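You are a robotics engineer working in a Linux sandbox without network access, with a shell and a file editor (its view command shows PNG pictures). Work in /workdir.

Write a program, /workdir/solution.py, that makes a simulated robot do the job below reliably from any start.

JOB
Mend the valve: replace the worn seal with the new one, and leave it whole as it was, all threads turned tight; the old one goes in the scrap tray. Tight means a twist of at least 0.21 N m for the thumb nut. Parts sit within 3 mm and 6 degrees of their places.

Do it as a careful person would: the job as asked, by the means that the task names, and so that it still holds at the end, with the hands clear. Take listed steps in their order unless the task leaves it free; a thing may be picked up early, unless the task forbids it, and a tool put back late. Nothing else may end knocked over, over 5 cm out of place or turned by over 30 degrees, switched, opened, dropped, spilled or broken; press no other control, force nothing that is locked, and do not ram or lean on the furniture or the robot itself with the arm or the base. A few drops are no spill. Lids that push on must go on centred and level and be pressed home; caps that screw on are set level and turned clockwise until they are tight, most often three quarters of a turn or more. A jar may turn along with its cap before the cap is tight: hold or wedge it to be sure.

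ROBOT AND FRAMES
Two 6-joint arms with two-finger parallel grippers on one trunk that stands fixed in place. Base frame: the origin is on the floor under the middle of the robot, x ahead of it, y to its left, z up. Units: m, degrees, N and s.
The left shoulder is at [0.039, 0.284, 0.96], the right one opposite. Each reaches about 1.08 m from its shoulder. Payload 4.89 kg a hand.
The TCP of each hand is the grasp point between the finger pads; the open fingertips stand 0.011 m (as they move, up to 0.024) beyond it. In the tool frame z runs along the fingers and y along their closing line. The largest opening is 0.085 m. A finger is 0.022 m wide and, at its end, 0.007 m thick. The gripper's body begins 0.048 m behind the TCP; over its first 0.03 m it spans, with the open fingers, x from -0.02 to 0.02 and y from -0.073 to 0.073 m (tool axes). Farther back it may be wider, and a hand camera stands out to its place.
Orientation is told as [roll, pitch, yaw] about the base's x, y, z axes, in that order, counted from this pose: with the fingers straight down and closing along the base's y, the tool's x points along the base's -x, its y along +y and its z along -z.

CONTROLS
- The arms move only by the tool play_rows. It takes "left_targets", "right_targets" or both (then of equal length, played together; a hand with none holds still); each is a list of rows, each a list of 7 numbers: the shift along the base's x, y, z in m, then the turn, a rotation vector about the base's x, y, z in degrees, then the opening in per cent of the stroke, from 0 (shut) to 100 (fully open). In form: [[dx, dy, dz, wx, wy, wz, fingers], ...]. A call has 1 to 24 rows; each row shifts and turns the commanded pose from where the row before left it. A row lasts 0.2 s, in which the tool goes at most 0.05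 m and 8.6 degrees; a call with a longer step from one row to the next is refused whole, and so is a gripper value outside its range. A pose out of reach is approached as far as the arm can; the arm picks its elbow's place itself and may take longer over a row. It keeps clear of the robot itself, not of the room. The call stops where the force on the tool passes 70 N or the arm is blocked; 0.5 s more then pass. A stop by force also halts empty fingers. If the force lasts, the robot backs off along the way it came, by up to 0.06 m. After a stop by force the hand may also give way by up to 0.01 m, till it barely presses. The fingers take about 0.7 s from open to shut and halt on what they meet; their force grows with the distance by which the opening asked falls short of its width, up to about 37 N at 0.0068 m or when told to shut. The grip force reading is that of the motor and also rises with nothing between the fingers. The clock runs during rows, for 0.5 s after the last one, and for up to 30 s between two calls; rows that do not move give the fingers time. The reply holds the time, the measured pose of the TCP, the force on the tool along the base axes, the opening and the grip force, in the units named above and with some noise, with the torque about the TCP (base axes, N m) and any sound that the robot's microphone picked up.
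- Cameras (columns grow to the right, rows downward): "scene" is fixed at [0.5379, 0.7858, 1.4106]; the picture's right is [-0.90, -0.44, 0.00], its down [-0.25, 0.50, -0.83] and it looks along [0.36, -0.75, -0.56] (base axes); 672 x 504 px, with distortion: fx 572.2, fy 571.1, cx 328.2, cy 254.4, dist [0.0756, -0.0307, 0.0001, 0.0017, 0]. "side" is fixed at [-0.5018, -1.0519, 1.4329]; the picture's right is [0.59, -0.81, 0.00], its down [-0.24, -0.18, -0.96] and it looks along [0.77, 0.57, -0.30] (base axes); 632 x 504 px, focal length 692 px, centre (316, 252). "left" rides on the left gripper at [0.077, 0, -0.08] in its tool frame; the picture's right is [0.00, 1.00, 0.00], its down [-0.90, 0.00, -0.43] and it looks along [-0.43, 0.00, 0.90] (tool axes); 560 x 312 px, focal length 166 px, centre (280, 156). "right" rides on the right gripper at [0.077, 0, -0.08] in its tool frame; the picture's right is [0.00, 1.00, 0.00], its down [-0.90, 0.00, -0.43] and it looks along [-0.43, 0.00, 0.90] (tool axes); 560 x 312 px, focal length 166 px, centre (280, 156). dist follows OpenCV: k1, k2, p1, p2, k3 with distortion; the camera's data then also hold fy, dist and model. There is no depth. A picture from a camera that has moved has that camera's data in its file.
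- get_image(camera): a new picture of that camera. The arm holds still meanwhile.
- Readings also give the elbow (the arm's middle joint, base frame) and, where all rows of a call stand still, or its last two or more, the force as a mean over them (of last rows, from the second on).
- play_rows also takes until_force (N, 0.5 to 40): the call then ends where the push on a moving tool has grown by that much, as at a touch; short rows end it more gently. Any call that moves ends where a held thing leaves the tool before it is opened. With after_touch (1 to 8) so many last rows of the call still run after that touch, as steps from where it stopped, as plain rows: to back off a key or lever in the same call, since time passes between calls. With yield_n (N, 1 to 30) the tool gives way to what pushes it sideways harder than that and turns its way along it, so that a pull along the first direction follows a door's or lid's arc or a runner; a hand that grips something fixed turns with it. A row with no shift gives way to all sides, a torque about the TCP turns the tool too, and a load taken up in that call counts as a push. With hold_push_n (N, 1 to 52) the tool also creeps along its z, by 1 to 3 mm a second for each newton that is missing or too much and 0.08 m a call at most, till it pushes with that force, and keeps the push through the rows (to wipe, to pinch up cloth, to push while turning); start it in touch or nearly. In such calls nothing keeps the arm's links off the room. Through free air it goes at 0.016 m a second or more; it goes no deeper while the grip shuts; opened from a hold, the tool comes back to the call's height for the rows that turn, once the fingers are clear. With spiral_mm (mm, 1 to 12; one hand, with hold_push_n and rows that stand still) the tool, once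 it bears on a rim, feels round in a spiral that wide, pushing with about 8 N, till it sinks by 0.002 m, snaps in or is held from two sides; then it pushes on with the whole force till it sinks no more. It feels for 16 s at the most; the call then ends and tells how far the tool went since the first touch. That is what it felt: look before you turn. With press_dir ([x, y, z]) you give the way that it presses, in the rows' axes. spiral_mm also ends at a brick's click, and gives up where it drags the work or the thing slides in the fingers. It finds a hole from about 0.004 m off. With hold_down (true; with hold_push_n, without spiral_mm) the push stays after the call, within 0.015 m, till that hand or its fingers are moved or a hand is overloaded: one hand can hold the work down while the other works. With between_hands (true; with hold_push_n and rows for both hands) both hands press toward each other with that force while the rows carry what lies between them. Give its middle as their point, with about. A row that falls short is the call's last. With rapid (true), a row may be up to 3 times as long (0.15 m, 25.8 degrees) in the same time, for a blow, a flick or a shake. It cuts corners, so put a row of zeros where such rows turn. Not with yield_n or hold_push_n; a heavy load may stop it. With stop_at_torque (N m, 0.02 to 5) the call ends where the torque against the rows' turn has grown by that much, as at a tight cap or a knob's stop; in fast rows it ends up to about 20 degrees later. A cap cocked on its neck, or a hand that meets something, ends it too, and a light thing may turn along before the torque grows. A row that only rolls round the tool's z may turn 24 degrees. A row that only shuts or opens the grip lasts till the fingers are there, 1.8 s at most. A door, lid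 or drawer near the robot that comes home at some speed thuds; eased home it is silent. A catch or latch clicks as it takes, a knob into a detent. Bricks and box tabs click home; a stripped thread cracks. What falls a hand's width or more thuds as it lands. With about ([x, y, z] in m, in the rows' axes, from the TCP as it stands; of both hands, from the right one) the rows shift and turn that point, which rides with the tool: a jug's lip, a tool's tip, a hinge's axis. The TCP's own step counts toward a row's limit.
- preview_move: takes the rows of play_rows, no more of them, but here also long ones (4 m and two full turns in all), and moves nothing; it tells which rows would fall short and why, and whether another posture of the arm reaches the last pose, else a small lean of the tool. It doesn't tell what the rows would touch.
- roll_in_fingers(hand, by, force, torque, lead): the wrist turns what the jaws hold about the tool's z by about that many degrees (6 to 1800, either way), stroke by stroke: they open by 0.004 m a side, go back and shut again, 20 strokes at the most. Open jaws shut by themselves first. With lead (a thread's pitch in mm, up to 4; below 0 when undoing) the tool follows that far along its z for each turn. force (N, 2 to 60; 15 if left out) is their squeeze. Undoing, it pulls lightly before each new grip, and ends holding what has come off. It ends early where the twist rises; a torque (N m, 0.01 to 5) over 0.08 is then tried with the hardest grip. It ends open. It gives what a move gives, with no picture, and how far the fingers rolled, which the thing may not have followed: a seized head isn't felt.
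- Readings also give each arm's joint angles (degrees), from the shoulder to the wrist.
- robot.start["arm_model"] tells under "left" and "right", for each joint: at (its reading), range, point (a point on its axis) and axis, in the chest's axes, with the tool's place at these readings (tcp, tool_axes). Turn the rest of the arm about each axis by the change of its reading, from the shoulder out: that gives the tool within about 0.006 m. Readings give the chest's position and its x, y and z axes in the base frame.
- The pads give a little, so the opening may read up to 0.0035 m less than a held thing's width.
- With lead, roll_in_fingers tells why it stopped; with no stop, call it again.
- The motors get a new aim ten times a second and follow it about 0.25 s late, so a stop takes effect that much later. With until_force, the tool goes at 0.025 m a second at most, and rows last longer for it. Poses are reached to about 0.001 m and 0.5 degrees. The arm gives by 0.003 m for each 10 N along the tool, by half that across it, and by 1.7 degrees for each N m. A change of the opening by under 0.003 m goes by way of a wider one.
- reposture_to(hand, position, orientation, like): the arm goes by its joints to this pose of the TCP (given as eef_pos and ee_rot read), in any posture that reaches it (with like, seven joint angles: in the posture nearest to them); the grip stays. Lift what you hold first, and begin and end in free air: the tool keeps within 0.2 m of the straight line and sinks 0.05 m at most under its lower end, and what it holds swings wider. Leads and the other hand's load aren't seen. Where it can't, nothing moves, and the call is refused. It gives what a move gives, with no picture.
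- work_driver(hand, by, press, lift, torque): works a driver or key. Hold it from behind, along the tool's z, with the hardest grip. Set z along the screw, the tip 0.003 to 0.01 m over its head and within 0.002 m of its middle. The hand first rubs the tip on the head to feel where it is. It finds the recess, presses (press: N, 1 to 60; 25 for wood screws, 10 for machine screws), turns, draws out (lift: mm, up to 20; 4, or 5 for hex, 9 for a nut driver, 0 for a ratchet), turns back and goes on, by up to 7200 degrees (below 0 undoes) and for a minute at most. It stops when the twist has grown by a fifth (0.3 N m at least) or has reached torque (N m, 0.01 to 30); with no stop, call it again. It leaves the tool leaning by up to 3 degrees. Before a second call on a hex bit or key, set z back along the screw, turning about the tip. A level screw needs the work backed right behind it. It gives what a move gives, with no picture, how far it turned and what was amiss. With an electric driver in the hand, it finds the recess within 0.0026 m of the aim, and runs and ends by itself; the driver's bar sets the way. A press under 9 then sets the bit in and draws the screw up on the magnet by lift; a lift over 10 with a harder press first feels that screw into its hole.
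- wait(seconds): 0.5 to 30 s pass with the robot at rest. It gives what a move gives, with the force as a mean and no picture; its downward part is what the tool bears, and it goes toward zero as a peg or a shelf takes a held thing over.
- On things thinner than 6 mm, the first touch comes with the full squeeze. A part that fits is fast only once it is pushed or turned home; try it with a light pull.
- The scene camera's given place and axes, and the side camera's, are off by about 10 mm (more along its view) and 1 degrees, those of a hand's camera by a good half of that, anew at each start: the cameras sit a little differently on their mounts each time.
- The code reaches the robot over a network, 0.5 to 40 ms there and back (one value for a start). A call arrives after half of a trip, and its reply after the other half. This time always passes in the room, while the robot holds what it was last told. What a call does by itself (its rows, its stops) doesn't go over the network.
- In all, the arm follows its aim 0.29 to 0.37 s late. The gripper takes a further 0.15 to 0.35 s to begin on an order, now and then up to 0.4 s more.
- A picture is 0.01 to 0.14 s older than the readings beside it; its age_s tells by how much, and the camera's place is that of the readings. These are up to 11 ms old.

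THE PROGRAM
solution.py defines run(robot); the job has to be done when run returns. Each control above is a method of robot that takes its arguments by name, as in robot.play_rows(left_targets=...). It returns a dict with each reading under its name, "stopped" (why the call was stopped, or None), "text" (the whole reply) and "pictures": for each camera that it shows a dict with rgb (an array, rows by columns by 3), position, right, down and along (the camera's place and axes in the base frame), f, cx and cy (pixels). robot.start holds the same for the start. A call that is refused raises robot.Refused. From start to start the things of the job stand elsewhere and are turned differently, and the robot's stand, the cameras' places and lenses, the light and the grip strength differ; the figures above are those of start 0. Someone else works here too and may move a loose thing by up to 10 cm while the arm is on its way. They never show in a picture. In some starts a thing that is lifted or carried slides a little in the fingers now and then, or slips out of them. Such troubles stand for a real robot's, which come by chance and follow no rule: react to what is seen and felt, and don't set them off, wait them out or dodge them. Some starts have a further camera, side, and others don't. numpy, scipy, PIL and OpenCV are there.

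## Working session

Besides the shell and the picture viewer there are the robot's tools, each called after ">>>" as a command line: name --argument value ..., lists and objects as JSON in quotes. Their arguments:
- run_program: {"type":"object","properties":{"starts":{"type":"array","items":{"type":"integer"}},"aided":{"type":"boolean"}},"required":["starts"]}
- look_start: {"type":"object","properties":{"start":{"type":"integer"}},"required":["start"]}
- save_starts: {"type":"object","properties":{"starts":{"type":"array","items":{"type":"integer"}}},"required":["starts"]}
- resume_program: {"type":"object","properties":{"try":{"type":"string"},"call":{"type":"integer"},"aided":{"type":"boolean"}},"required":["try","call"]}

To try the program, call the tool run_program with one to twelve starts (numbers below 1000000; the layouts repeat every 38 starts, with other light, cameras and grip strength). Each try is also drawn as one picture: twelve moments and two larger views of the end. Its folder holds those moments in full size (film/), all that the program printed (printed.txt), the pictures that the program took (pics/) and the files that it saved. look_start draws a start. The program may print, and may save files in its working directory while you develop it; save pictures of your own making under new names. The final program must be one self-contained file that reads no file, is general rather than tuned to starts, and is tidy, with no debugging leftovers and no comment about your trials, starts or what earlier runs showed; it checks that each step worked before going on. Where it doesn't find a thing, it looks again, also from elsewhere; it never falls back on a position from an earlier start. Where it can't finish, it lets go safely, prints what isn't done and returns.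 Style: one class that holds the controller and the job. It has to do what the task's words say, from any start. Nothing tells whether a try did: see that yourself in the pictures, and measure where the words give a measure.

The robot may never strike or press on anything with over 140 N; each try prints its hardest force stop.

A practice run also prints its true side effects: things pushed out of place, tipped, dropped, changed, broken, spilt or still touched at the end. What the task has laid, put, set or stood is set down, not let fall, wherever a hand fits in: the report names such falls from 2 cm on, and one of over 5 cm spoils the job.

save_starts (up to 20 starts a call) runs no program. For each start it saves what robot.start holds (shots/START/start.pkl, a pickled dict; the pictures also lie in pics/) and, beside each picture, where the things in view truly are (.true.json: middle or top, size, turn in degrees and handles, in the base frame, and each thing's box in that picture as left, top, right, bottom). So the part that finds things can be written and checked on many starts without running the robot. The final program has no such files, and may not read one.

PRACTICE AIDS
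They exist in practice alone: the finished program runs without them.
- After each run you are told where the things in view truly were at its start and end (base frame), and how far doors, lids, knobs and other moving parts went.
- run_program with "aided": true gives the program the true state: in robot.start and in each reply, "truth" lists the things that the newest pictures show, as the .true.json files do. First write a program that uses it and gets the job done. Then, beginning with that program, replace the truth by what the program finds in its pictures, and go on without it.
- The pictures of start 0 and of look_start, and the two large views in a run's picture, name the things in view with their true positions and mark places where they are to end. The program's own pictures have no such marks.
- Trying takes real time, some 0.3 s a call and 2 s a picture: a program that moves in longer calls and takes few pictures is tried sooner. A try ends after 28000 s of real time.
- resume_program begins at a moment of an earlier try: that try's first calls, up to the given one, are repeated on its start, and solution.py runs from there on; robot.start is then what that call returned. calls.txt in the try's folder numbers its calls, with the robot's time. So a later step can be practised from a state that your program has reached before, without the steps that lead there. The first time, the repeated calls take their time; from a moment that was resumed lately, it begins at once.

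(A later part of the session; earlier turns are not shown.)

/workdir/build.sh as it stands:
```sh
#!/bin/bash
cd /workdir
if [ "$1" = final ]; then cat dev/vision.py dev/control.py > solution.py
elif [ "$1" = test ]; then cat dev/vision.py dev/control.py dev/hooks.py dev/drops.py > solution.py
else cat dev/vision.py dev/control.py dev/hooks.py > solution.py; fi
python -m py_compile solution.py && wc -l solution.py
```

>>> run_program --starts '[152,153,154,155,156,157,158,159,160,161,162,163]' --aided false

```text
start 152: the program ran to its end; ended at 970 s after 589 calls; force stops 0; side effects: none; picture: runs/031_start152/film.png
truly, at the start (base frame, m): new seal middle [0.906, 0.36, 0.75], turned 47.0 degrees; valve cover middle [0.75, -0.1, 0.854], turned -90.0 degrees; valve handle middle [0.722, -0.1, 0.886], turned -90.0 degrees; thumb nut middle [0.75, -0.02, 0.857], turned -90.0 degrees; thumb nut middle [0.75, -0.18, 0.857], turned -90.0 degrees; scrap tray top [1.04, -0.43, 0.744], turned -90.0 degrees
truly, at the end (base frame, m): new seal middle [0.75, -0.101, 0.822], turned 30.0 degrees; valve cover middle [0.75, -0.101, 0.854], turned -90.0 degrees; valve handle middle [0.722, -0.101, 0.886], turned -90.0 degrees; thumb nut middle [0.75, -0.02, 0.857], turned 179.0 degrees; thumb nut middle [0.75, -0.18, 0.857], turned -165.0 degrees; worn seal middle [1.032, -0.43, 0.754], turned -90.0 degrees; scrap tray top [1.04, -0.43, 0.744], turned -90.0 degrees
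Trouble: the right nut has slipped out of the fingers.
Trouble: the cover has slipped out of the fingers.
The valve is mended.
time 970.1 pictures 63

start 153: the program ran to its end; ended at 1049 s after 671 calls; force stops 0; side effects: none; picture: runs/031_start153/film.png
truly, at the start (base frame, m): new seal middle [0.846, 0.307, 0.75], turned -158.0 degrees; valve cover middle [0.75, -0.05, 0.854], turned -90.0 degrees; valve handle middle [0.722, -0.05, 0.886], turned -90.0 degrees; thumb nut middle [0.75, 0.03, 0.857], turned -90.0 degrees; thumb nut middle [0.75, -0.13, 0.857], turned -90.0 degrees; scrap tray top [1.04, -0.38, 0.744], turned -90.0 degrees
truly, at the end (base frame, m): new seal middle [0.75, -0.05, 0.822], turned -148.0 degrees; valve cover middle [0.75, -0.05, 0.854], turned -90.0 degrees; valve handle middle [0.722, -0.05, 0.886], turned -91.0 degrees; thumb nut middle [0.75, 0.03, 0.857], turned 102.0 degrees; thumb nut middle [0.75, -0.13, 0.857], turned 149.0 degrees; worn seal middle [1.031, -0.381, 0.754], turned -94.0 degrees; scrap tray top [1.04, -0.38, 0.744], turned -90.0 degrees
Trouble: the rotor has slipped out of the fingers.
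The valve is mended.
time 1048.7 pictures 61

start 154: the program ran to its end; ended at 980 s after 618 calls; force stops 0; side effects: none; picture: runs/031_start154/film.png
truly, at the start (base frame, m): new seal middle [0.947, 0.36, 0.75], turned -137.0 degrees; valve cover middle [0.75, 0.0, 0.854], turned -90.0 degrees; valve handle middle [0.722, 0.0, 0.886], turned -90.0 degrees; thumb nut middle [0.75, 0.08, 0.857], turned -90.0 degrees; thumb nut middle [0.75, -0.08, 0.857], turned -90.0 degrees; scrap tray top [1.04, -0.33, 0.744], turned -90.0 degrees
truly, at the end (base frame, m): new seal middle [0.75, -0.001, 0.822], turned -150.0 degrees; valve cover middle [0.749, 0.0, 0.854], turned -90.0 degrees; valve handle middle [0.722, -0.001, 0.886], turned -90.0 degrees; thumb nut middle [0.75, 0.08, 0.857], turned 160.0 degrees; thumb nut middle [0.75, -0.08, 0.857], turned -177.0 degrees; worn seal middle [1.033, -0.331, 0.754], turned -90.0 degrees; scrap tray top [1.04, -0.33, 0.744], turned -90.0 degrees
The valve is mended.
time 980.1 pictures 58

start 155: the program ran to its end; ended at 894 s after 582 calls; force stops 0; side effects: none; picture: runs/031_start155/film.png
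truly, at the start (base frame, m): new seal middle [0.971, 0.446, 0.75], turned -67.0 degrees; valve cover middle [0.8, 0.05, 0.854], turned -90.0 degrees; valve handle middle [0.772, 0.05, 0.886], turned -90.0 degrees; thumb nut middle [0.8, 0.13, 0.857], turned -90.0 degrees; thumb nut middle [0.8, -0.03, 0.857], turned -90.0 degrees; scrap tray top [1.09, -0.28, 0.744], turned -90.0 degrees
truly, at the end (base frame, m): new seal middle [0.801, 0.049, 0.822], turned -90.0 degrees; valve cover middle [0.8, 0.049, 0.854], turned -90.0 degrees; valve handle middle [0.773, 0.049, 0.886], turned -90.0 degrees; thumb nut middle [0.8, 0.13, 0.857], turned 170.0 degrees; thumb nut middle [0.8, -0.03, 0.857], turned 178.0 degrees; worn seal middle [1.082, -0.28, 0.754], turned -90.0 degrees; scrap tray top [1.09, -0.28, 0.744], turned -90.0 degrees
The valve is mended.
time 893.9 pictures 57

start 156: the program ran to its end; ended at 950 s after 598 calls; force stops 0; side effects: none; picture: runs/031_start156/film.png
truly, at the start (base frame, m): new seal middle [0.789, 0.326, 0.75], turned 95.0 degrees; valve cover middle [0.75, 0.0, 0.854], turned -90.0 degrees; valve handle middle [0.722, 0.0, 0.886], turned -90.0 degrees; thumb nut middle [0.75, 0.08, 0.857], turned -90.0 degrees; thumb nut middle [0.75, -0.08, 0.857], turned -90.0 degrees; scrap tray top [1.04, -0.33, 0.744], turned -90.0 degrees
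truly, at the end (base frame, m): new seal middle [0.75, 0.0, 0.822], turned 90.0 degrees; valve cover middle [0.75, 0.0, 0.854], turned -91.0 degrees; valve handle middle [0.722, 0.0, 0.886], turned -90.0 degrees; thumb nut middle [0.75, 0.08, 0.857], turned 106.0 degrees; thumb nut middle [0.75, -0.08, 0.857], turned 13.0 degrees; worn seal middle [1.035, -0.332, 0.754], turned -90.0 degrees; scrap tray top [1.04, -0.331, 0.744], turned -90.0 degrees
The valve is mended.
time 949.7 pictures 57

start 157: the program ran to its end; ended at 911 s after 591 calls; force stops 0; side effects: none; picture: runs/031_start157/film.png
truly, at the start (base frame, m): new seal middle [0.864, 0.19, 0.75], turned 112.0 degrees; valve cover middle [0.75, -0.1, 0.854], turned -90.0 degrees; valve handle middle [0.722, -0.1, 0.886], turned -90.0 degrees; thumb nut middle [0.75, -0.02, 0.857], turned -90.0 degrees; thumb nut middle [0.75, -0.18, 0.857], turned -90.0 degrees; scrap tray top [1.04, -0.43, 0.744], turned -90.0 degrees
truly, at the end (base frame, m): new seal middle [0.75, -0.1, 0.822], turned 90.0 degrees; valve cover middle [0.749, -0.1, 0.854], turned -90.0 degrees; valve handle middle [0.721, -0.1, 0.886], turned -90.0 degrees; thumb nut middle [0.75, -0.02, 0.857], turned 178.0 degrees; thumb nut middle [0.75, -0.18, 0.857], turned -165.0 degrees; worn seal middle [1.035, -0.431, 0.754], turned -90.0 degrees; scrap tray top [1.039, -0.431, 0.744], turned -90.0 degrees
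The valve is mended.
time 911.4 pictures 57

start 158: the program ran to its end; ended at 915 s after 579 calls; force stops 0; side effects: none; picture: runs/031_start158/film.png
truly, at the start (base frame, m): new seal middle [0.874, 0.454, 0.75], turned 40.0 degrees; valve cover middle [0.8, 0.1, 0.854], turned -90.0 degrees; valve handle middle [0.772, 0.1, 0.886], turned -90.0 degrees; thumb nut middle [0.8, 0.18, 0.857], turned -90.0 degrees; thumb nut middle [0.8, 0.02, 0.857], turned -90.0 degrees; scrap tray top [1.09, -0.23, 0.744], turned -90.0 degrees
truly, at the end (base frame, m): new seal middle [0.8, 0.1, 0.822], turned 30.0 degrees; valve cover middle [0.8, 0.1, 0.854], turned -90.0 degrees; valve handle middle [0.772, 0.1, 0.886], turned -90.0 degrees; thumb nut middle [0.8, 0.18, 0.857], turned 169.0 degrees; thumb nut middle [0.8, 0.02, 0.857], turned 174.0 degrees; worn seal middle [1.082, -0.23, 0.754], turned -90.0 degrees; scrap tray top [1.09, -0.231, 0.744], turned -90.0 degrees
The valve is mended.
time 914.9 pictures 57

start 159: the program ran to its end; ended at 969 s after 644 calls; force stops 0; side effects: none; picture: runs/031_start159/film.png
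truly, at the start (base frame, m): new seal middle [0.874, 0.292, 0.75], turned 3.0 degrees; valve cover middle [0.8, 0.1, 0.854], turned -90.0 degrees; valve handle middle [0.772, 0.1, 0.886], turned -90.0 degrees; thumb nut middle [0.8, 0.18, 0.857], turned -90.0 degrees; thumb nut middle [0.8, 0.02, 0.857], turned -90.0 degrees; scrap tray top [1.09, -0.23, 0.744], turned -90.0 degrees
truly, at the end (base frame, m): new seal middle [0.8, 0.099, 0.822], turned 30.0 degrees; valve cover middle [0.799, 0.099, 0.854], turned -90.0 degrees; valve handle middle [0.772, 0.099, 0.886], turned -90.0 degrees; thumb nut middle [0.8, 0.18, 0.857], turned 168.0 degrees; thumb nut middle [0.8, 0.02, 0.857], turned 180.0 degrees; worn seal middle [1.083, -0.23, 0.754], turned -90.0 degrees; scrap tray top [1.09, -0.23, 0.744], turned -90.0 degrees
The valve is mended.
time 968.5 pictures 57

start 160: the program ran to its end; ended at 964 s after 627 calls; force stops 0; side effects: none; picture: runs/031_start160/film.png
truly, at the start (base frame, m): new seal middle [0.91, 0.356, 0.75], turned -41.0 degrees; valve cover middle [0.75, -0.05, 0.854], turned -90.0 degrees; valve handle middle [0.722, -0.05, 0.886], turned -90.0 degrees; thumb nut middle [0.75, 0.03, 0.857], turned -90.0 degrees; thumb nut middle [0.75, -0.13, 0.857], turned -90.0 degrees; scrap tray top [1.04, -0.38, 0.744], turned -90.0 degrees
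truly, at the end (base frame, m): new seal middle [0.75, -0.05, 0.822], turned -30.0 degrees; valve cover middle [0.749, -0.05, 0.854], turned -90.0 degrees; valve handle middle [0.722, -0.051, 0.886], turned -90.0 degrees; thumb nut middle [0.75, 0.03, 0.857], turned 103.0 degrees; thumb nut middle [0.75, -0.13, 0.857], turned 149.0 degrees; worn seal middle [1.032, -0.381, 0.754], turned -90.0 degrees; scrap tray top [1.04, -0.38, 0.744], turned -90.0 degrees
Trouble: the fingers did not close on the rotor.
The valve is mended.
time 963.6 pictures 61

start 161: the program ran to its end; ended at 963 s after 604 calls; force stops 0; side effects: none; picture: runs/031_start161/film.png
truly, at the start (base frame, m): new seal middle [0.85, 0.244, 0.75], turned 28.0 degrees; valve cover middle [0.75, 0.0, 0.854], turned -90.0 degrees; valve handle middle [0.722, 0.0, 0.886], turned -90.0 degrees; thumb nut middle [0.75, 0.08, 0.857], turned -90.0 degrees; thumb nut middle [0.75, -0.08, 0.857], turned -90.0 degrees; scrap tray top [1.04, -0.33, 0.744], turned -90.0 degrees
truly, at the end (base frame, m): new seal middle [0.75, 0.0, 0.822], turned 30.0 degrees; valve cover middle [0.75, 0.0, 0.854], turned -90.0 degrees; valve handle middle [0.722, 0.0, 0.886], turned -90.0 degrees; thumb nut middle [0.75, 0.08, 0.857], turned 103.0 degrees; thumb nut middle [0.75, -0.08, 0.857], turned 20.0 degrees; worn seal middle [1.03, -0.331, 0.754], turned -89.0 degrees; scrap tray top [1.04, -0.33, 0.744], turned -90.0 degrees
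Trouble: the handle is not where it should be.
The valve is mended.
time 963.1 pictures 60

start 162: the program ran to its end; ended at 1236 s after 802 calls; force stops 0; side effects: none; picture: runs/031_start162/film.png
truly, at the start (base frame, m): new seal middle [0.84, 0.383, 0.75], turned 42.0 degrees; valve rotor middle [0.75, 0.1, 0.855], turned -90.0 degrees; valve cover middle [0.75, 0.1, 0.854], turned -90.0 degrees; valve handle middle [0.722, 0.1, 0.886], turned -90.0 degrees; thumb nut middle [0.75, 0.18, 0.857], turned -90.0 degrees; thumb nut middle [0.75, 0.02, 0.857], turned -90.0 degrees; scrap tray top [1.04, -0.23, 0.744], turned -90.0 degrees
truly, at the end (base frame, m): new seal middle [0.75, 0.1, 0.822], turned 30.0 degrees; valve rotor middle [0.75, 0.1, 0.855], turned -90.0 degrees; valve cover middle [0.749, 0.1, 0.854], turned -90.0 degrees; valve handle middle [0.722, 0.1, 0.886], turned -90.0 degrees; thumb nut middle [0.75, 0.18, 0.857], turned 105.0 degrees; thumb nut middle [0.75, 0.02, 0.857], turned -115.0 degrees; worn seal middle [1.034, -0.23, 0.754], turned -90.0 degrees; scrap tray top [1.04, -0.23, 0.744], turned -90.0 degrees
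Trouble: the right nut has slipped out of the fingers.
Trouble: the fingers did not close on the right nut.
Trouble: the handle has slipped out of the fingers.
The valve is mended.
time 1236.3 pictures 80

start 163: the program ran to its end; ended at 918 s after 570 calls; force stops 0; side effects: none; picture: runs/031_start163/film.png
truly, at the start (base frame, m): new seal middle [0.729, 0.357, 0.75], turned 128.0 degrees; valve cover middle [0.75, 0.0, 0.854], turned -90.0 degrees; valve handle middle [0.722, 0.0, 0.886], turned -90.0 degrees; thumb nut middle [0.75, 0.08, 0.857], turned -90.0 degrees; thumb nut middle [0.75, -0.08, 0.857], turned -90.0 degrees; scrap tray top [1.04, -0.33, 0.744], turned -90.0 degrees
truly, at the end (base frame, m): new seal middle [0.75, 0.0, 0.822], turned 149.0 degrees; valve cover middle [0.75, 0.0, 0.854], turned -90.0 degrees; valve handle middle [0.722, 0.0, 0.886], turned -90.0 degrees; thumb nut middle [0.75, 0.08, 0.857], turned 104.0 degrees; thumb nut middle [0.75, -0.08, 0.857], turned 14.0 degrees; worn seal middle [1.03, -0.33, 0.754], turned -90.0 degrees; scrap tray top [1.04, -0.33, 0.744], turned -90.0 degrees
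The valve is mended.
time 917.5 pictures 57
```

```bash
cd /workdir; for d in runs/031_start*; do echo "$(basename $d): $(grep -E 'tighten' $d/log.txt | sed 's/.*reached//' | tr '\n' ' ')"; done; for s in 160 161 162; do echo == $s; grep -B12 -E "PRINT Trouble: (the fingers|the handle is not)" runs/031_start$s/log.txt | grep -v LOOK | cut -c1-175; done
```

```text
031_start152:  0.35  0.35 
031_start153:  0.37  0.37 
031_start154:  0.32  0.32 
031_start155:  0.34  0.36 
031_start156:  0.32  0.37 
031_start157:  0.37  0.32 
031_start158:  0.32  0.31 
031_start159:  0.34  0.33 
031_start160:  0.33  0.34 
031_start161:  0.36  0.32 
031_start162:  0.32  0.32 
031_start163:  0.31  0.35 
== 160
  497.6    play  1  r [-248.5 -401.3  311.3   -0.1   -0.1    0.5] F[0.6, 0.3, -0.7] T[-0.01, -0.03, 0.02] op 30.7/0  
  500.9    play  9  r [   0.9 -322.6  109.7    0.    -0.1    0. ] F[0.1, -0.4, 0.2] T[-0.05, -0.02, 0.01] op 30.7/0  
  502.7    play  2  r [   0.5 -318.    58.3    0.     0.     0. ] F[-0.8, 0.5, -0.1] T[0.0, -0.01, 0.0] op 30.7/0  
  502.7    recognise white [  -0.3 -320.2  -99.1    0.4    0.    -0.4] {0: (0.79, 0.99)} n1 0.0s
  502.7    note rotor   [   0.  -320.4 -100.     0.     0.    -0.4]  snap
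  505.5    play  10 {'until_force': 8} r [  -0.8 -319.2   12.7    0.     0.     0. ] F[-0.1, -0.5, -0.6] T[0.01, -0.01, -0.01] op 30.7/0  
  507.3    play  6 {'until_force': 6} r [  -0.5 -319.2  -14.6    0.     0.    -0.5] F[0.0, 0.6, -0.5] T[-0.04, 0.01, -0.01] op 30.7/0  
  508.1    play  1  r [   0.4 -321.1  -16.8    0.     0.    -0.5] F[-0.4, 0.3, 0.3] T[0.03, -0.01, -0.01] op 30.7/0  
  508.9    play  1  r [   0.  -319.9  -16.7    0.     0.    -0.5] F[0.3, 0.5, 0.2] T[0.0, -0.01, 0.01] op 30.7/0  
  510.4    play  1  r [   0.  -319.9  -16.6    0.     0.    -0.5] F[0.1, 0.4, -0.4] T[-0.01, 0.05, 0.03] op 0.0/36  
  511.6    play  1  r [   0.  -319.9  -16.6    0.     0.    -0.5] F[0.1, 0.3, 0.4] T[0.0, 0.01, 0.01] op 30.9/0  
  511.6  PRINT Trouble: the fingers did not close on the rotor.
== 161
   97.5    play  3  l [ 18.9 318.  -27.8  -0.1  -6.4   0.1] F[1.4, -2.1, 5.1] T[-0.09, 0.39, 0.13] op 28.0/46  
   98.4    play  1  l [ 19.1 321.  -32.8  -0.1  -6.5   0.1] F[1.6, -1.3, 5.6] T[-0.09, 0.37, 0.13] op 28.0/46  
   98.4    measure_hold handle held [ -6.    0.  -26.1  -0.3 -27.9   0.2] [(0.63, 0.9), (0.5, -1), (0.48, -1), (0.48, -1), 32] 
  101.5    play  8 {'until_force': 4} l [ 36.7 319.7 -67.6   0.2  21.3  -0.3] F[-0.4, -0.1, -0.2] T[-0.01, 0.01, 0.04] op 28.0/46  
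  102.8    play  6 {'until_force': 3} l [ 36.4 319.  -70.6   0.2  21.2  -0.3] F[-1.1, -0.1, 1.2] T[-0.04, -0.03, -0.02] op 28.0/46 STOP stopped in row 3 (left hand): the force
  102.8    > release handle
  104.0     play  1  l [ 36.4 319.  -70.6   0.2  21.2  -0.3] F[0.4, 0.3, -0.3] T[0.03, 0.01, -0.04] op 48.0/0  
  105.9     play  6  l [ 62.3 318.8  -0.6   0.2  21.2  -0.3] F[0.2, 0.2, 0.2] T[0.02, 0.0, -0.02] op 48.0/0  
  105.9   recognise grey [ 16.2 318.7 -93.1  -0.1  -6.8   0.8] {0: (0.62, 0.98)} n1 0.0s
  105.9   note handle   [ 16.2 318.7 -93.1  -0.1  -6.8   0.8]  FREE
  105.9  PRINT Trouble: the handle is not where it should be.
== 162
  889.9    plan right nut  GOAL grasp [   0.3 -261.3  -73.     0.     0.     0. ] end [  0.  -80.   15.2   0.    0.    0. ] hand [  0.  -80.   42.2   0.    0.    0. ]
  891.4    play  1  r [-250.8 -550.3  309.2    0.     0.1   -0.1] F[0.1, 0.1, 0.0] T[0.02, 0.02, -0.01] op 48.5/0  
  894.2    play  11  r [  -2.9 -260.1  113.1   -0.1    0.2   -0.1] F[-0.6, -0.1, 0.2] T[-0.03, 0.0, 0.02] op 48.5/0  
  895.1    play  1  r [   1.7 -262.4  108.7    0.     0.1   -0.1] F[0.1, 0.6, 0.1] T[0.0, 0.0, 0.0] op 48.5/0  
  896.4    play  3  r [   0.4 -260.1    1.7    0.3   -0.2    0.4] F[0.4, 0.3, -0.3] T[0.0, -0.01, 0.0] op 48.5/0  
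  896.4    recognise yellow [   0.2 -261.4 -100.    -0.    -0.1   -0. ] {0: (0.85, 0.98)} n1 0.0s
  896.4    note right nut   [   0.2 -261.4 -100.     0.     0.    -0. ]  snap
  899.1    play  10 {'until_force': 8} r [   2.5 -261.4  -46.4    0.    -0.4    0.1] F[-0.1, 0.3, 0.2] T[-0.01, 0.01, -0.01] op 48.5/0  
  901.0    play  6 {'until_force': 6} r [  -0.1 -261.1  -73.3   -0.4    0.1   -0.4] F[0.7, 0.1, -0.1] T[0.01, 0.0, 0.01] op 48.5/0  
  902.6    play  1  r [  -0.2 -261.   -73.4   -0.2    0.2   -0.4] F[0.3, 0.5, -0.2] T[0.01, -0.02, -0.03] op 0.1/31  
  904.1    play  1  r [  -0.1 -261.   -73.3   -0.2    0.2   -0.4] F[0.7, -0.3, 0.5] T[-0.01, 0.02, -0.01] op 48.3/0  
  904.1  PRINT Trouble: the fingers did not close on the right nut.
```

View /workdir/runs/031_start162/film.png

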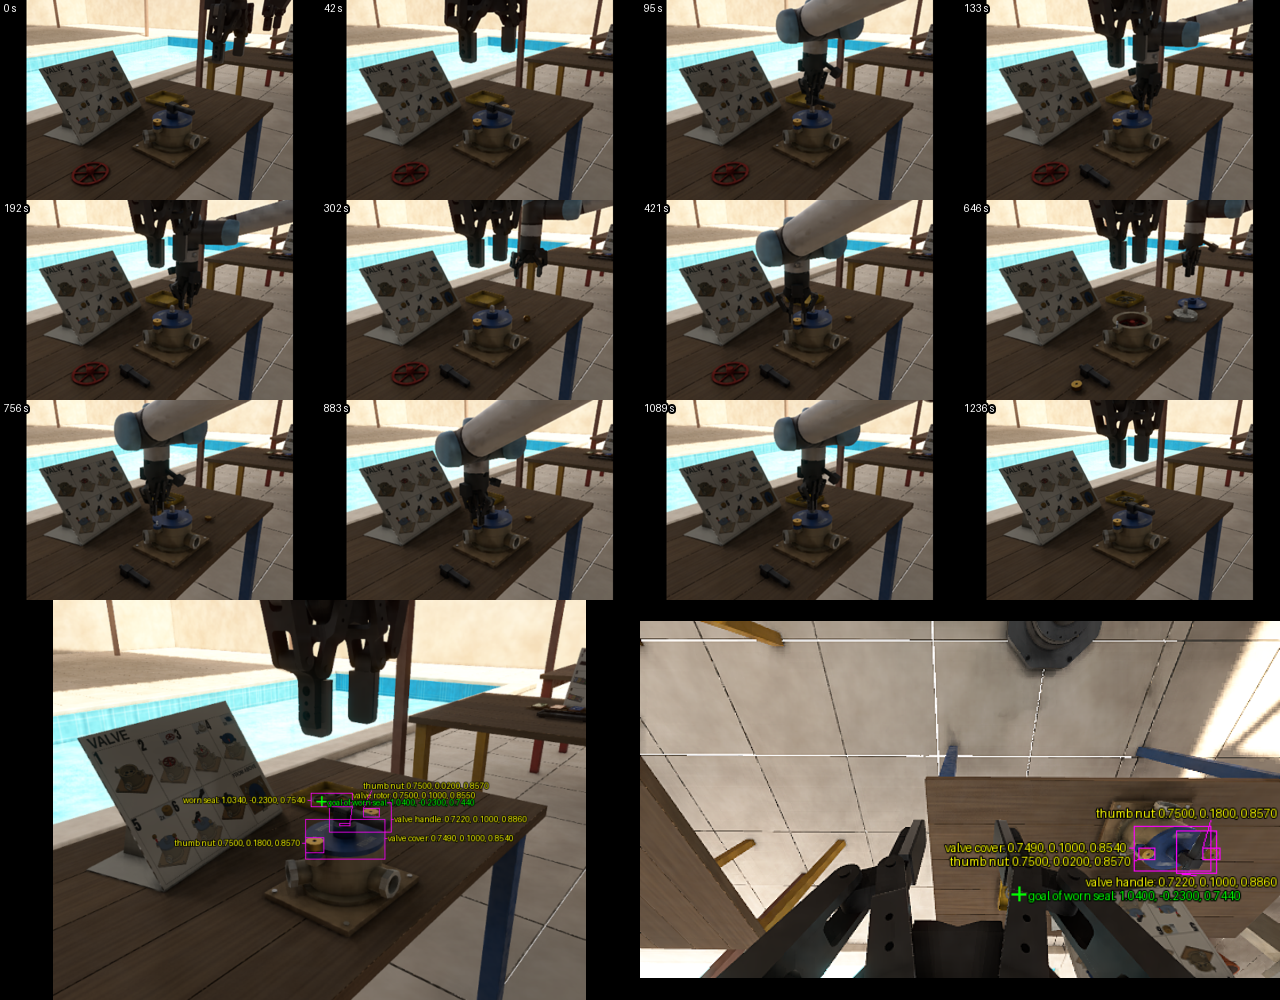

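```bash
cd /workdir && ./build.sh final && cp solution.py final_v2.py && md5sum solution.py && diff final_v1.py final_v2.py; python -m pyflakes solution.py 2>&1 | head; awk 'length>120' solution.py
```

```text
1454 solution.py
9c9f328f31204bf73be4f9f6fff2988a  solution.py
484c484,485
<     if share < 0.5 or (z < np.where(np.hypot(x, y) < 0.05, FLOOR, TABLE) - 0.008).any():
---
>     sunk = (np.where(np.hypot(x, y) < 0.05, FLOOR, TABLE) - z).max()
>     if share < 0.5 or sunk > (0.0035 if part is NUT and len(views) > 1 else 0.008):
635c636
< TRIES = 6
---
> TRIES = 10
660,661c661,662
<     'left nut': dict(part=NUT, home=pose(y=STUD_OFFSET, z=0.009), entry=0.014, parking=(0.1, 0.2)),
<     'right nut': dict(part=NUT, home=pose(y=-STUD_OFFSET, z=0.009), entry=0.014, parking=(0.1, 0.2)),
---
>     'left nut': dict(part=NUT, home=pose(y=STUD_OFFSET, z=0.009), entry=0.014, parking=(0.08, 0.2)),
>     'right nut': dict(part=NUT, home=pose(y=-STUD_OFFSET, z=0.009), entry=0.014, parking=(0.08, 0.2)),
679a681
>         self.blocked = []                                       # the grasps on the way to which the hand met something
917c919,920
<         for support in (item['home'], raised(lie_of(part, place)['rest'], TABLE)):
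---
>         for support, gap, angle in ((item['home'], 0.0015 if part is NUT else 0.0035, 4),
>                                     (raised(lie_of(part, place)['rest'], TABLE), 0.0035, 15 if part is NUT else 4)):
920c923
<             if distance(standing, place) < (0.0015 if part is NUT else 0.0035) and angle_between(standing, place) < 4:
---
>             if distance(standing, place) < gap and angle_between(standing, place) < angle:
930c933
<                 if all(distance(middle(part, place), twin) > 0.02 for twin in twins)
---
>                 if all(distance(middle(part, place), twin) > 0.027 for twin in twins)
932a936,949
>     def look_near(self, item, viewpoint):
>         """Look from a low viewpoint, or from as much higher as it takes to keep clear of everything."""
>         while viewpoint[2, 3] < CRUISE and not self.clear(item, raised(viewpoint, -0.02), STROKE):
>             viewpoint = raised(viewpoint, 0.02)
>         return self.look_from(viewpoint)
> 
>     def lying_nut(self, item, place):
>         """The pose of a nut on its side; which end has the collar shows only from straight above."""
>         disc = level(place @ inv(NUT['lies'][1]['rest']))
>         x, y, z = disc[:3, 3]
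>         viewpoint = pose(min(x, AISLE + 0.04), y, z + 0.1, np.copysign(135, y)) @ pose(-self.mount[self.side][0, 3])
>         ends = [place, disc @ pose(yaw=180) @ inv(disc) @ place]
>         return (recognise([self.look_near(item, viewpoint)], NUT, ends) or ends)[0]
> 
935c952
<         part, views = item['part'], []
---
>         part = item['part']
941,945c958
<         for sign in (1, -1):
<             viewpoint = facing @ pose(y=-0.02 * sign, yaw=35 * sign)
<             while viewpoint[2, 3] < CRUISE and not self.clear(item, raised(viewpoint, -0.02), STROKE):
<                 viewpoint = raised(viewpoint, 0.02)
<             views.append(self.look_from(viewpoint))
---
>         views = [self.look_near(item, facing @ pose(y=-0.02 * sign, yaw=35 * sign)) for sign in (1, -1)]
951a965,966
>             if lie_of(part, item['place']) is NUT['lies'][1]:
>                 item['place'] = self.lying_nut(item, item['place'])
1007c1022
<                 if support > needed and colour_share(view, part, place) > 0.3:
---
>                 if support > needed and (overlap if part is NUT else colour_share)(view, part, place) > 0.3:
1021c1036
<         """A free spot on the table, on the side of the hand at work."""
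---
>         """A free spot on the table, on the side of the hand at work; a roomy one for turning a nut over."""
1025c1040,1041
<         wish = pose(item['parking'][0], sign * item['parking'][1], TABLE)
---
>         (x, y), room = ((0, 0.26), 0.1) if part is NUT and not upright(part, item['place']) else (item['parking'], 0)
>         wish = pose(x, sign * y, TABLE)
1028c1044
<                  if x + depth.min() > -0.11 and x + depth.max() < 0.13]
---
>                  if x + depth.min() > -0.11 and x + depth.max() < 0.1]
1030c1046,1047
<         return spots[np.argmin([distance(spot, wish) + 20 * max(0, 0.033 - gap) for spot, gap in zip(spots, gaps)])]
---
>         return spots[np.argmin([distance(spot, wish) + 20 * max(0, 0.033 - gap) + 2 * max(0, room - gap)
>                                 for spot, gap in zip(spots, gaps)])]
1060c1077,1079
<                         options.append((cost + abs(tilt - 5) + strain, held, grip['width'], end, hands))
---
>                         risk = sum(3 * max(0, 70 - angle_between(hands[0], grasp))
>                                    for grasp in self.blocked if distance(hands[0], grasp) < 0.03)
>                         options.append((cost + abs(tilt - 5) + strain + risk, held, grip['width'], end, hands))
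1098a1118
>             self.blocked.append(grasp)
python3.13: No module named pyflakes
```

>>> run_program --starts '[164,165,166,167,168,169,170,171,172,173,174,175]' --aided false

```text
start 164: the program ran to its end; ended at 929 s after 616 calls; force stops 0; side effects: none; picture: runs/032_start164/film.png
truly, at the start (base frame, m): new seal middle [0.713, 0.325, 0.75], turned 147.0 degrees; valve cover middle [0.75, 0.1, 0.854], turned -90.0 degrees; valve handle middle [0.722, 0.1, 0.886], turned -90.0 degrees; thumb nut middle [0.75, 0.18, 0.857], turned -90.0 degrees; thumb nut middle [0.75, 0.02, 0.857], turned -90.0 degrees; scrap tray top [1.04, -0.23, 0.744], turned -90.0 degrees
truly, at the end (base frame, m): new seal middle [0.751, 0.1, 0.822], turned 150.0 degrees; valve cover middle [0.749, 0.1, 0.854], turned -90.0 degrees; valve handle middle [0.722, 0.1, 0.886], turned -90.0 degrees; thumb nut middle [0.75, 0.18, 0.857], turned 159.0 degrees; thumb nut middle [0.75, 0.02, 0.857], turned 146.0 degrees; worn seal middle [1.034, -0.231, 0.754], turned -90.0 degrees; scrap tray top [1.04, -0.23, 0.744], turned -90.0 degrees
Trouble: the fingers did not close on the new seal.
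The valve is mended.

start 165: the program ran to its end; ended at 930 s after 597 calls; force stops 0; side effects: none; picture: runs/032_start165/film.png
truly, at the start (base frame, m): new seal middle [0.795, 0.365, 0.75], turned -133.0 degrees; valve cover middle [0.75, 0.1, 0.854], turned -90.0 degrees; valve handle middle [0.722, 0.1, 0.886], turned -90.0 degrees; thumb nut middle [0.75, 0.18, 0.857], turned -90.0 degrees; thumb nut middle [0.75, 0.02, 0.857], turned -90.0 degrees; scrap tray top [1.04, -0.23, 0.744], turned -90.0 degrees
truly, at the end (base frame, m): new seal middle [0.75, 0.1, 0.822], turned -150.0 degrees; valve cover middle [0.75, 0.099, 0.854], turned -90.0 degrees; valve handle middle [0.722, 0.099, 0.886], turned -90.0 degrees; thumb nut middle [0.75, 0.18, 0.857], turned 156.0 degrees; thumb nut middle [0.75, 0.02, 0.857], turned 161.0 degrees; worn seal middle [1.033, -0.229, 0.754], turned -90.0 degrees; scrap tray top [1.04, -0.23, 0.744], turned -90.0 degrees
The valve is mended.

start 166: the program ran to its end; ended at 953 s after 604 calls; force stops 0; side effects: none; picture: runs/032_start166/film.png
truly, at the start (base frame, m): new seal middle [0.887, 0.529, 0.75], turned -150.0 degrees; valve cover middle [0.8, 0.05, 0.854], turned -90.0 degrees; valve handle middle [0.772, 0.05, 0.886], turned -90.0 degrees; thumb nut middle [0.8, 0.13, 0.857], turned -90.0 degrees; thumb nut middle [0.8, -0.03, 0.857], turned -90.0 degrees; scrap tray top [1.09, -0.28, 0.744], turned -90.0 degrees
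truly, at the end (base frame, m): new seal middle [0.8, 0.049, 0.822], turned -150.0 degrees; valve cover middle [0.8, 0.05, 0.854], turned -90.0 degrees; valve handle middle [0.772, 0.05, 0.886], turned -90.0 degrees; thumb nut middle [0.8, 0.13, 0.857], turned 160.0 degrees; thumb nut middle [0.8, -0.03, 0.857], turned 179.0 degrees; worn seal middle [1.085, -0.281, 0.754], turned -90.0 degrees; scrap tray top [1.09, -0.28, 0.744], turned -90.0 degrees
The valve is mended.

start 167: the program ran to its end; ended at 1030 s after 613 calls; force stops 0; side effects: none; picture: runs/032_start167/film.png
truly, at the start (base frame, m): new seal middle [0.887, 0.133, 0.75], turned 127.0 degrees; valve rotor middle [0.75, 0.0, 0.855], turned -90.0 degrees; valve cover middle [0.75, 0.0, 0.854], turned -90.0 degrees; valve handle middle [0.722, 0.0, 0.886], turned -90.0 degrees; thumb nut middle [0.75, 0.08, 0.857], turned -90.0 degrees; thumb nut middle [0.75, -0.08, 0.857], turned -90.0 degrees; scrap tray top [1.04, -0.33, 0.744], turned -90.0 degrees
truly, at the end (base frame, m): new seal middle [0.75, 0.0, 0.822], turned 150.0 degrees; valve rotor middle [0.75, 0.0, 0.855], turned -90.0 degrees; valve cover middle [0.75, 0.0, 0.854], turned -90.0 degrees; valve handle middle [0.722, -0.001, 0.886], turned -90.0 degrees; thumb nut middle [0.75, 0.08, 0.857], turned 102.0 degrees; thumb nut middle [0.75, -0.08, 0.857], turned 150.0 degrees; worn seal middle [1.031, -0.331, 0.754], turned -90.0 degrees; scrap tray top [1.04, -0.331, 0.744], turned -90.0 degrees
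Trouble: the right nut has slipped out of the fingers.
Trouble: the fingers did not close on the right nut.
The valve is mended.

start 168: the program ran to its end; ended at 932 s after 602 calls; force stops 0; side effects: none; picture: runs/032_start168/film.png
truly, at the start (base frame, m): new seal middle [0.842, 0.25, 0.75], turned 87.0 degrees; valve rotor middle [0.75, 0.0, 0.855], turned -90.0 degrees; valve cover middle [0.75, 0.0, 0.854], turned -90.0 degrees; valve handle middle [0.722, 0.0, 0.886], turned -90.0 degrees; thumb nut middle [0.75, 0.08, 0.857], turned -90.0 degrees; thumb nut middle [0.75, -0.08, 0.857], turned -90.0 degrees; scrap tray top [1.04, -0.33, 0.744], turned -90.0 degrees
truly, at the end (base frame, m): new seal middle [0.75, 0.0, 0.822], turned 90.0 degrees; valve rotor middle [0.75, 0.0, 0.855], turned -90.0 degrees; valve cover middle [0.75, 0.001, 0.854], turned -90.0 degrees; valve handle middle [0.723, 0.0, 0.886], turned -90.0 degrees; thumb nut middle [0.75, 0.08, 0.857], turned 164.0 degrees; thumb nut middle [0.75, -0.08, 0.857], turned -161.0 degrees; worn seal middle [1.031, -0.329, 0.754], turned -90.0 degrees; scrap tray top [1.04, -0.331, 0.744], turned -90.0 degrees
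The valve is mended.

start 169: the program ran to its end; ended at 1006 s after 663 calls; force stops 0; side effects: none; picture: runs/032_start169/film.png
truly, at the start (base frame, m): new seal middle [0.773, 0.212, 0.75], turned 126.0 degrees; valve rotor middle [0.75, -0.05, 0.855], turned -90.0 degrees; valve cover middle [0.75, -0.05, 0.854], turned -90.0 degrees; valve handle middle [0.722, -0.05, 0.886], turned -90.0 degrees; thumb nut middle [0.75, 0.03, 0.857], turned -90.0 degrees; thumb nut middle [0.75, -0.13, 0.857], turned -90.0 degrees; scrap tray top [1.04, -0.38, 0.744], turned -90.0 degrees
truly, at the end (base frame, m): new seal middle [0.75, -0.05, 0.822], turned 150.0 degrees; valve rotor middle [0.75, -0.051, 0.855], turned -90.0 degrees; valve cover middle [0.749, -0.051, 0.854], turned -90.0 degrees; valve handle middle [0.723, -0.051, 0.886], turned -90.0 degrees; thumb nut middle [0.75, 0.03, 0.857], turned 112.0 degrees; thumb nut middle [0.75, -0.13, 0.857], turned 154.0 degrees; worn seal middle [1.034, -0.38, 0.754], turned -90.0 degrees; scrap tray top [1.041, -0.381, 0.744], turned -90.0 degrees
Trouble: the fingers did not close on the new seal.
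The valve is mended.

start 170: the program ran to its end; ended at 920 s after 597 calls; force stops 0; side effects: none; picture: runs/032_start170/film.png
truly, at the start (base frame, m): new seal middle [0.759, 0.172, 0.75], turned -97.0 degrees; valve cover middle [0.8, -0.05, 0.854], turned -90.0 degrees; valve handle middle [0.772, -0.05, 0.886], turned -90.0 degrees; thumb nut middle [0.8, 0.03, 0.857], turned -90.0 degrees; thumb nut middle [0.8, -0.13, 0.857], turned -90.0 degrees; scrap tray top [1.09, -0.38, 0.744], turned -90.0 degrees
truly, at the end (base frame, m): new seal middle [0.801, -0.05, 0.822], turned -90.0 degrees; valve cover middle [0.8, -0.05, 0.854], turned -91.0 degrees; valve handle middle [0.772, -0.05, 0.886], turned -90.0 degrees; thumb nut middle [0.8, 0.03, 0.857], turned 154.0 degrees; thumb nut middle [0.8, -0.13, 0.857], turned -161.0 degrees; worn seal middle [1.082, -0.379, 0.754], turned -90.0 degrees; scrap tray top [1.09, -0.38, 0.744], turned -90.0 degrees
The valve is mended.

start 171: the program ran to its end; ended at 949 s after 621 calls; force stops 0; side effects: none; picture: runs/032_start171/film.png
truly, at the start (base frame, m): new seal middle [0.854, 0.165, 0.75], turned -168.0 degrees; valve cover middle [0.8, -0.05, 0.854], turned -90.0 degrees; valve handle middle [0.772, -0.05, 0.886], turned -90.0 degrees; thumb nut middle [0.8, 0.03, 0.857], turned -90.0 degrees; thumb nut middle [0.8, -0.13, 0.857], turned -90.0 degrees; scrap tray top [1.09, -0.38, 0.744], turned -90.0 degrees
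truly, at the end (base frame, m): new seal middle [0.8, -0.05, 0.822], turned -150.0 degrees; valve cover middle [0.8, -0.05, 0.854], turned -90.0 degrees; valve handle middle [0.771, -0.05, 0.886], turned -90.0 degrees; thumb nut middle [0.8, 0.03, 0.857], turned 101.0 degrees; thumb nut middle [0.8, -0.13, 0.857], turned 150.0 degrees; worn seal middle [1.08, -0.38, 0.754], turned -90.0 degrees; scrap tray top [1.089, -0.38, 0.744], turned -90.0 degrees
The valve is mended.

start 172: the program ran to its end; ended at 939 s after 610 calls; force stops 0; side effects: none; picture: runs/032_start172/film.png
truly, at the start (base frame, m): new seal middle [0.733, 0.239, 0.75], turned 9.0 degrees; valve cover middle [0.75, 0.0, 0.854], turned -90.0 degrees; valve handle middle [0.722, 0.0, 0.886], turned -90.0 degrees; thumb nut middle [0.75, 0.08, 0.857], turned -90.0 degrees; thumb nut middle [0.75, -0.08, 0.857], turned -90.0 degrees; scrap tray top [1.04, -0.33, 0.744], turned -90.0 degrees
truly, at the end (base frame, m): new seal middle [0.751, 0.0, 0.822], turned 30.0 degrees; valve cover middle [0.751, -0.001, 0.854], turned -90.0 degrees; valve handle middle [0.722, 0.0, 0.886], turned -90.0 degrees; thumb nut middle [0.75, 0.08, 0.857], turned 102.0 degrees; thumb nut middle [0.75, -0.08, 0.857], turned 59.0 degrees; worn seal middle [1.032, -0.331, 0.754], turned -90.0 degrees; scrap tray top [1.04, -0.33, 0.744], turned -90.0 degrees
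The valve is mended.

start 173: the program ran to its end; ended at 963 s after 609 calls; force stops 0; side effects: none; picture: runs/032_start173/film.png
truly, at the start (base frame, m): new seal middle [0.849, 0.193, 0.75], turned -175.0 degrees; valve cover middle [0.75, -0.05, 0.854], turned -90.0 degrees; valve handle middle [0.722, -0.05, 0.886], turned -90.0 degrees; thumb nut middle [0.75, 0.03, 0.857], turned -90.0 degrees; thumb nut middle [0.75, -0.13, 0.857], turned -90.0 degrees; scrap tray top [1.04, -0.38, 0.744], turned -90.0 degrees
truly, at the end (base frame, m): new seal middle [0.751, -0.05, 0.822], turned -150.0 degrees; valve cover middle [0.751, -0.05, 0.854], turned -90.0 degrees; valve handle middle [0.723, -0.05, 0.886], turned -90.0 degrees; thumb nut middle [0.75, 0.03, 0.857], turned 152.0 degrees; thumb nut middle [0.75, -0.13, 0.857], turned -179.0 degrees; worn seal middle [1.03, -0.381, 0.754], turned -90.0 degrees; scrap tray top [1.04, -0.38, 0.744], turned -90.0 degrees
Trouble: the handle is not where it should be.
The valve is mended.

start 174: the program ran to its end; ended at 1103 s after 677 calls; force stops 0; side effects: none; picture: runs/032_start174/film.png
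truly, at the start (base frame, m): new seal middle [0.963, 0.391, 0.75], turned 108.0 degrees; valve cover middle [0.75, 0.05, 0.854], turned -90.0 degrees; valve handle middle [0.722, 0.05, 0.886], turned -90.0 degrees; thumb nut middle [0.75, 0.13, 0.857], turned -90.0 degrees; thumb nut middle [0.75, -0.03, 0.857], turned -90.0 degrees; scrap tray top [1.04, -0.28, 0.744], turned -90.0 degrees
truly, at the end (base frame, m): new seal middle [0.751, 0.049, 0.822], turned 89.0 degrees; valve cover middle [0.75, 0.05, 0.854], turned -90.0 degrees; valve handle middle [0.722, 0.049, 0.886], turned -90.0 degrees; thumb nut middle [0.75, 0.13, 0.857], turned 100.0 degrees; thumb nut middle [0.75, -0.03, 0.857], turned 110.0 degrees; worn seal middle [1.029, -0.28, 0.754], turned -90.0 degrees; scrap tray top [1.039, -0.28, 0.744], turned -90.0 degrees
Trouble: the fingers did not close on the cover.
Trouble: the cover has slipped out of the fingers.
Trouble: the cover has slipped out of the fingers.
The valve is mended.

start 175: the program ran to its end; ended at 942 s after 599 calls; force stops 0; side effects: none; picture: runs/032_start175/film.png
truly, at the start (base frame, m): new seal middle [0.875, 0.311, 0.75], turned 38.0 degrees; valve cover middle [0.75, 0.1, 0.854], turned -90.0 degrees; valve handle middle [0.722, 0.1, 0.886], turned -90.0 degrees; thumb nut middle [0.75, 0.18, 0.857], turned -90.0 degrees; thumb nut middle [0.75, 0.02, 0.857], turned -90.0 degrees; scrap tray top [1.04, -0.23, 0.744], turned -90.0 degrees
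truly, at the end (base frame, m): new seal middle [0.75, 0.1, 0.822], turned 30.0 degrees; valve cover middle [0.75, 0.1, 0.854], turned -90.0 degrees; valve handle middle [0.722, 0.1, 0.886], turned -90.0 degrees; thumb nut middle [0.75, 0.18, 0.857], turned 160.0 degrees; thumb nut middle [0.75, 0.02, 0.857], turned 173.0 degrees; worn seal middle [1.033, -0.229, 0.754], turned -90.0 degrees; scrap tray top [1.04, -0.23, 0.744], turned -90.0 degrees
The valve is mended.
```

```bash
cd /workdir; ls runs/032_start174 | head; sed -n '600,604p' runs/032_start174/calls.txt | cut -c1-260; cat runs/032_start174/printed.txt; md5sum solution.py final_v2.py; grep -nE "open\(|pickle|truth|import " solution.py
```

```text
calls.txt
film
film.png
pics
printed.txt
solution.py
600 989.1 s play_rows
601 992.5 s play_rows
602 993.3 s play_rows
603 994.1 s play_rows
604 994.9 s play_rows
Trouble: the fingers did not close on the cover.
Trouble: the cover has slipped out of the fingers.
Trouble: the cover has slipped out of the fingers.
The valve is mended.
9c9f328f31204bf73be4f9f6fff2988a  solution.py
9c9f328f31204bf73be4f9f6fff2988a  final_v2.py
7:import cv2
8:import numpy as np
9:from numpy.linalg import inv, norm
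10:from scipy.spatial import cKDTree
11:from scipy.spatial.transform import Rotation
```

View /workdir/runs/032_start174/film.png

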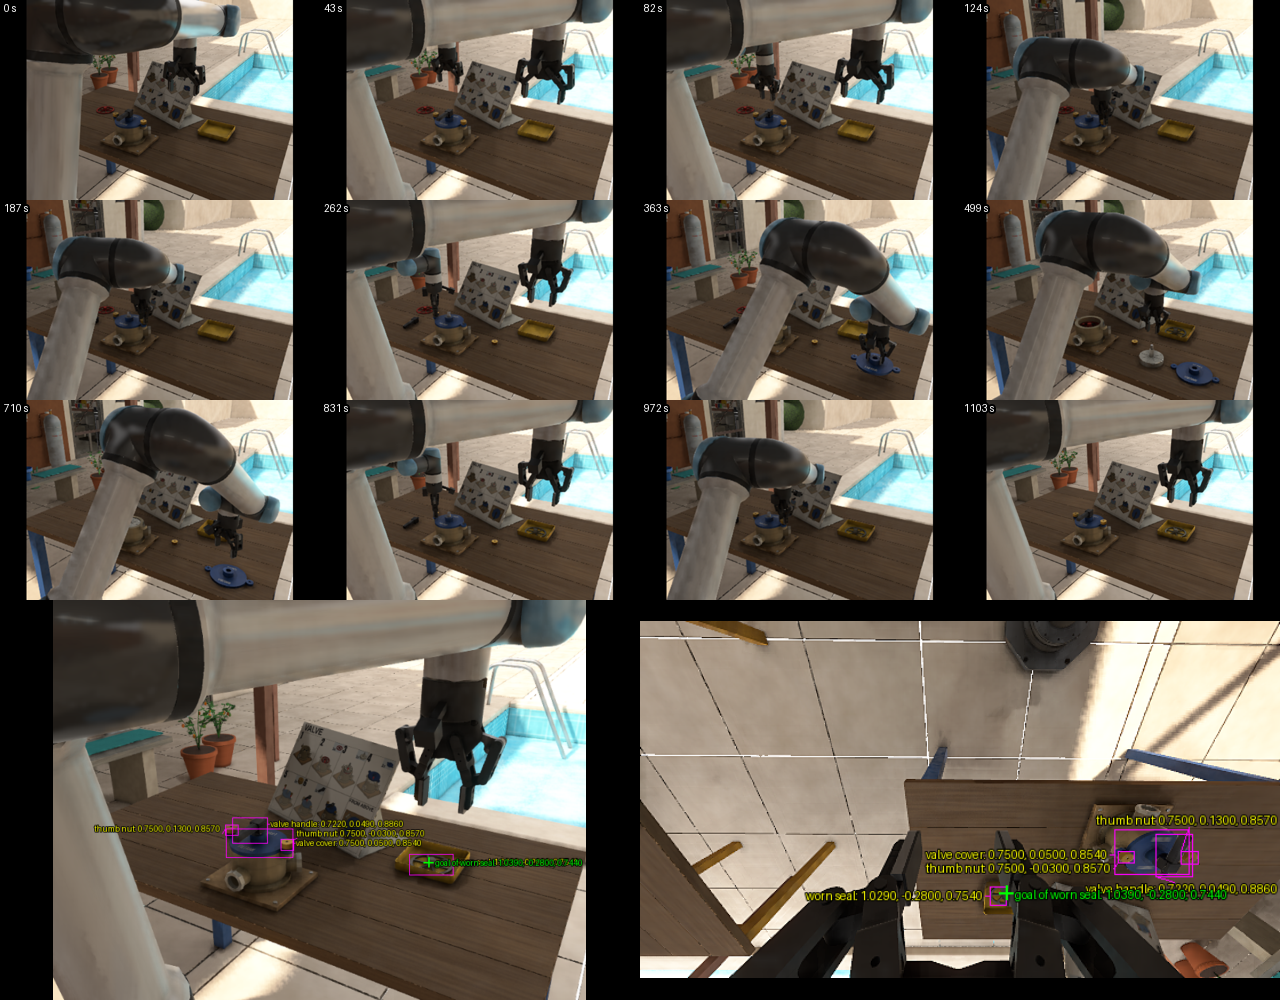

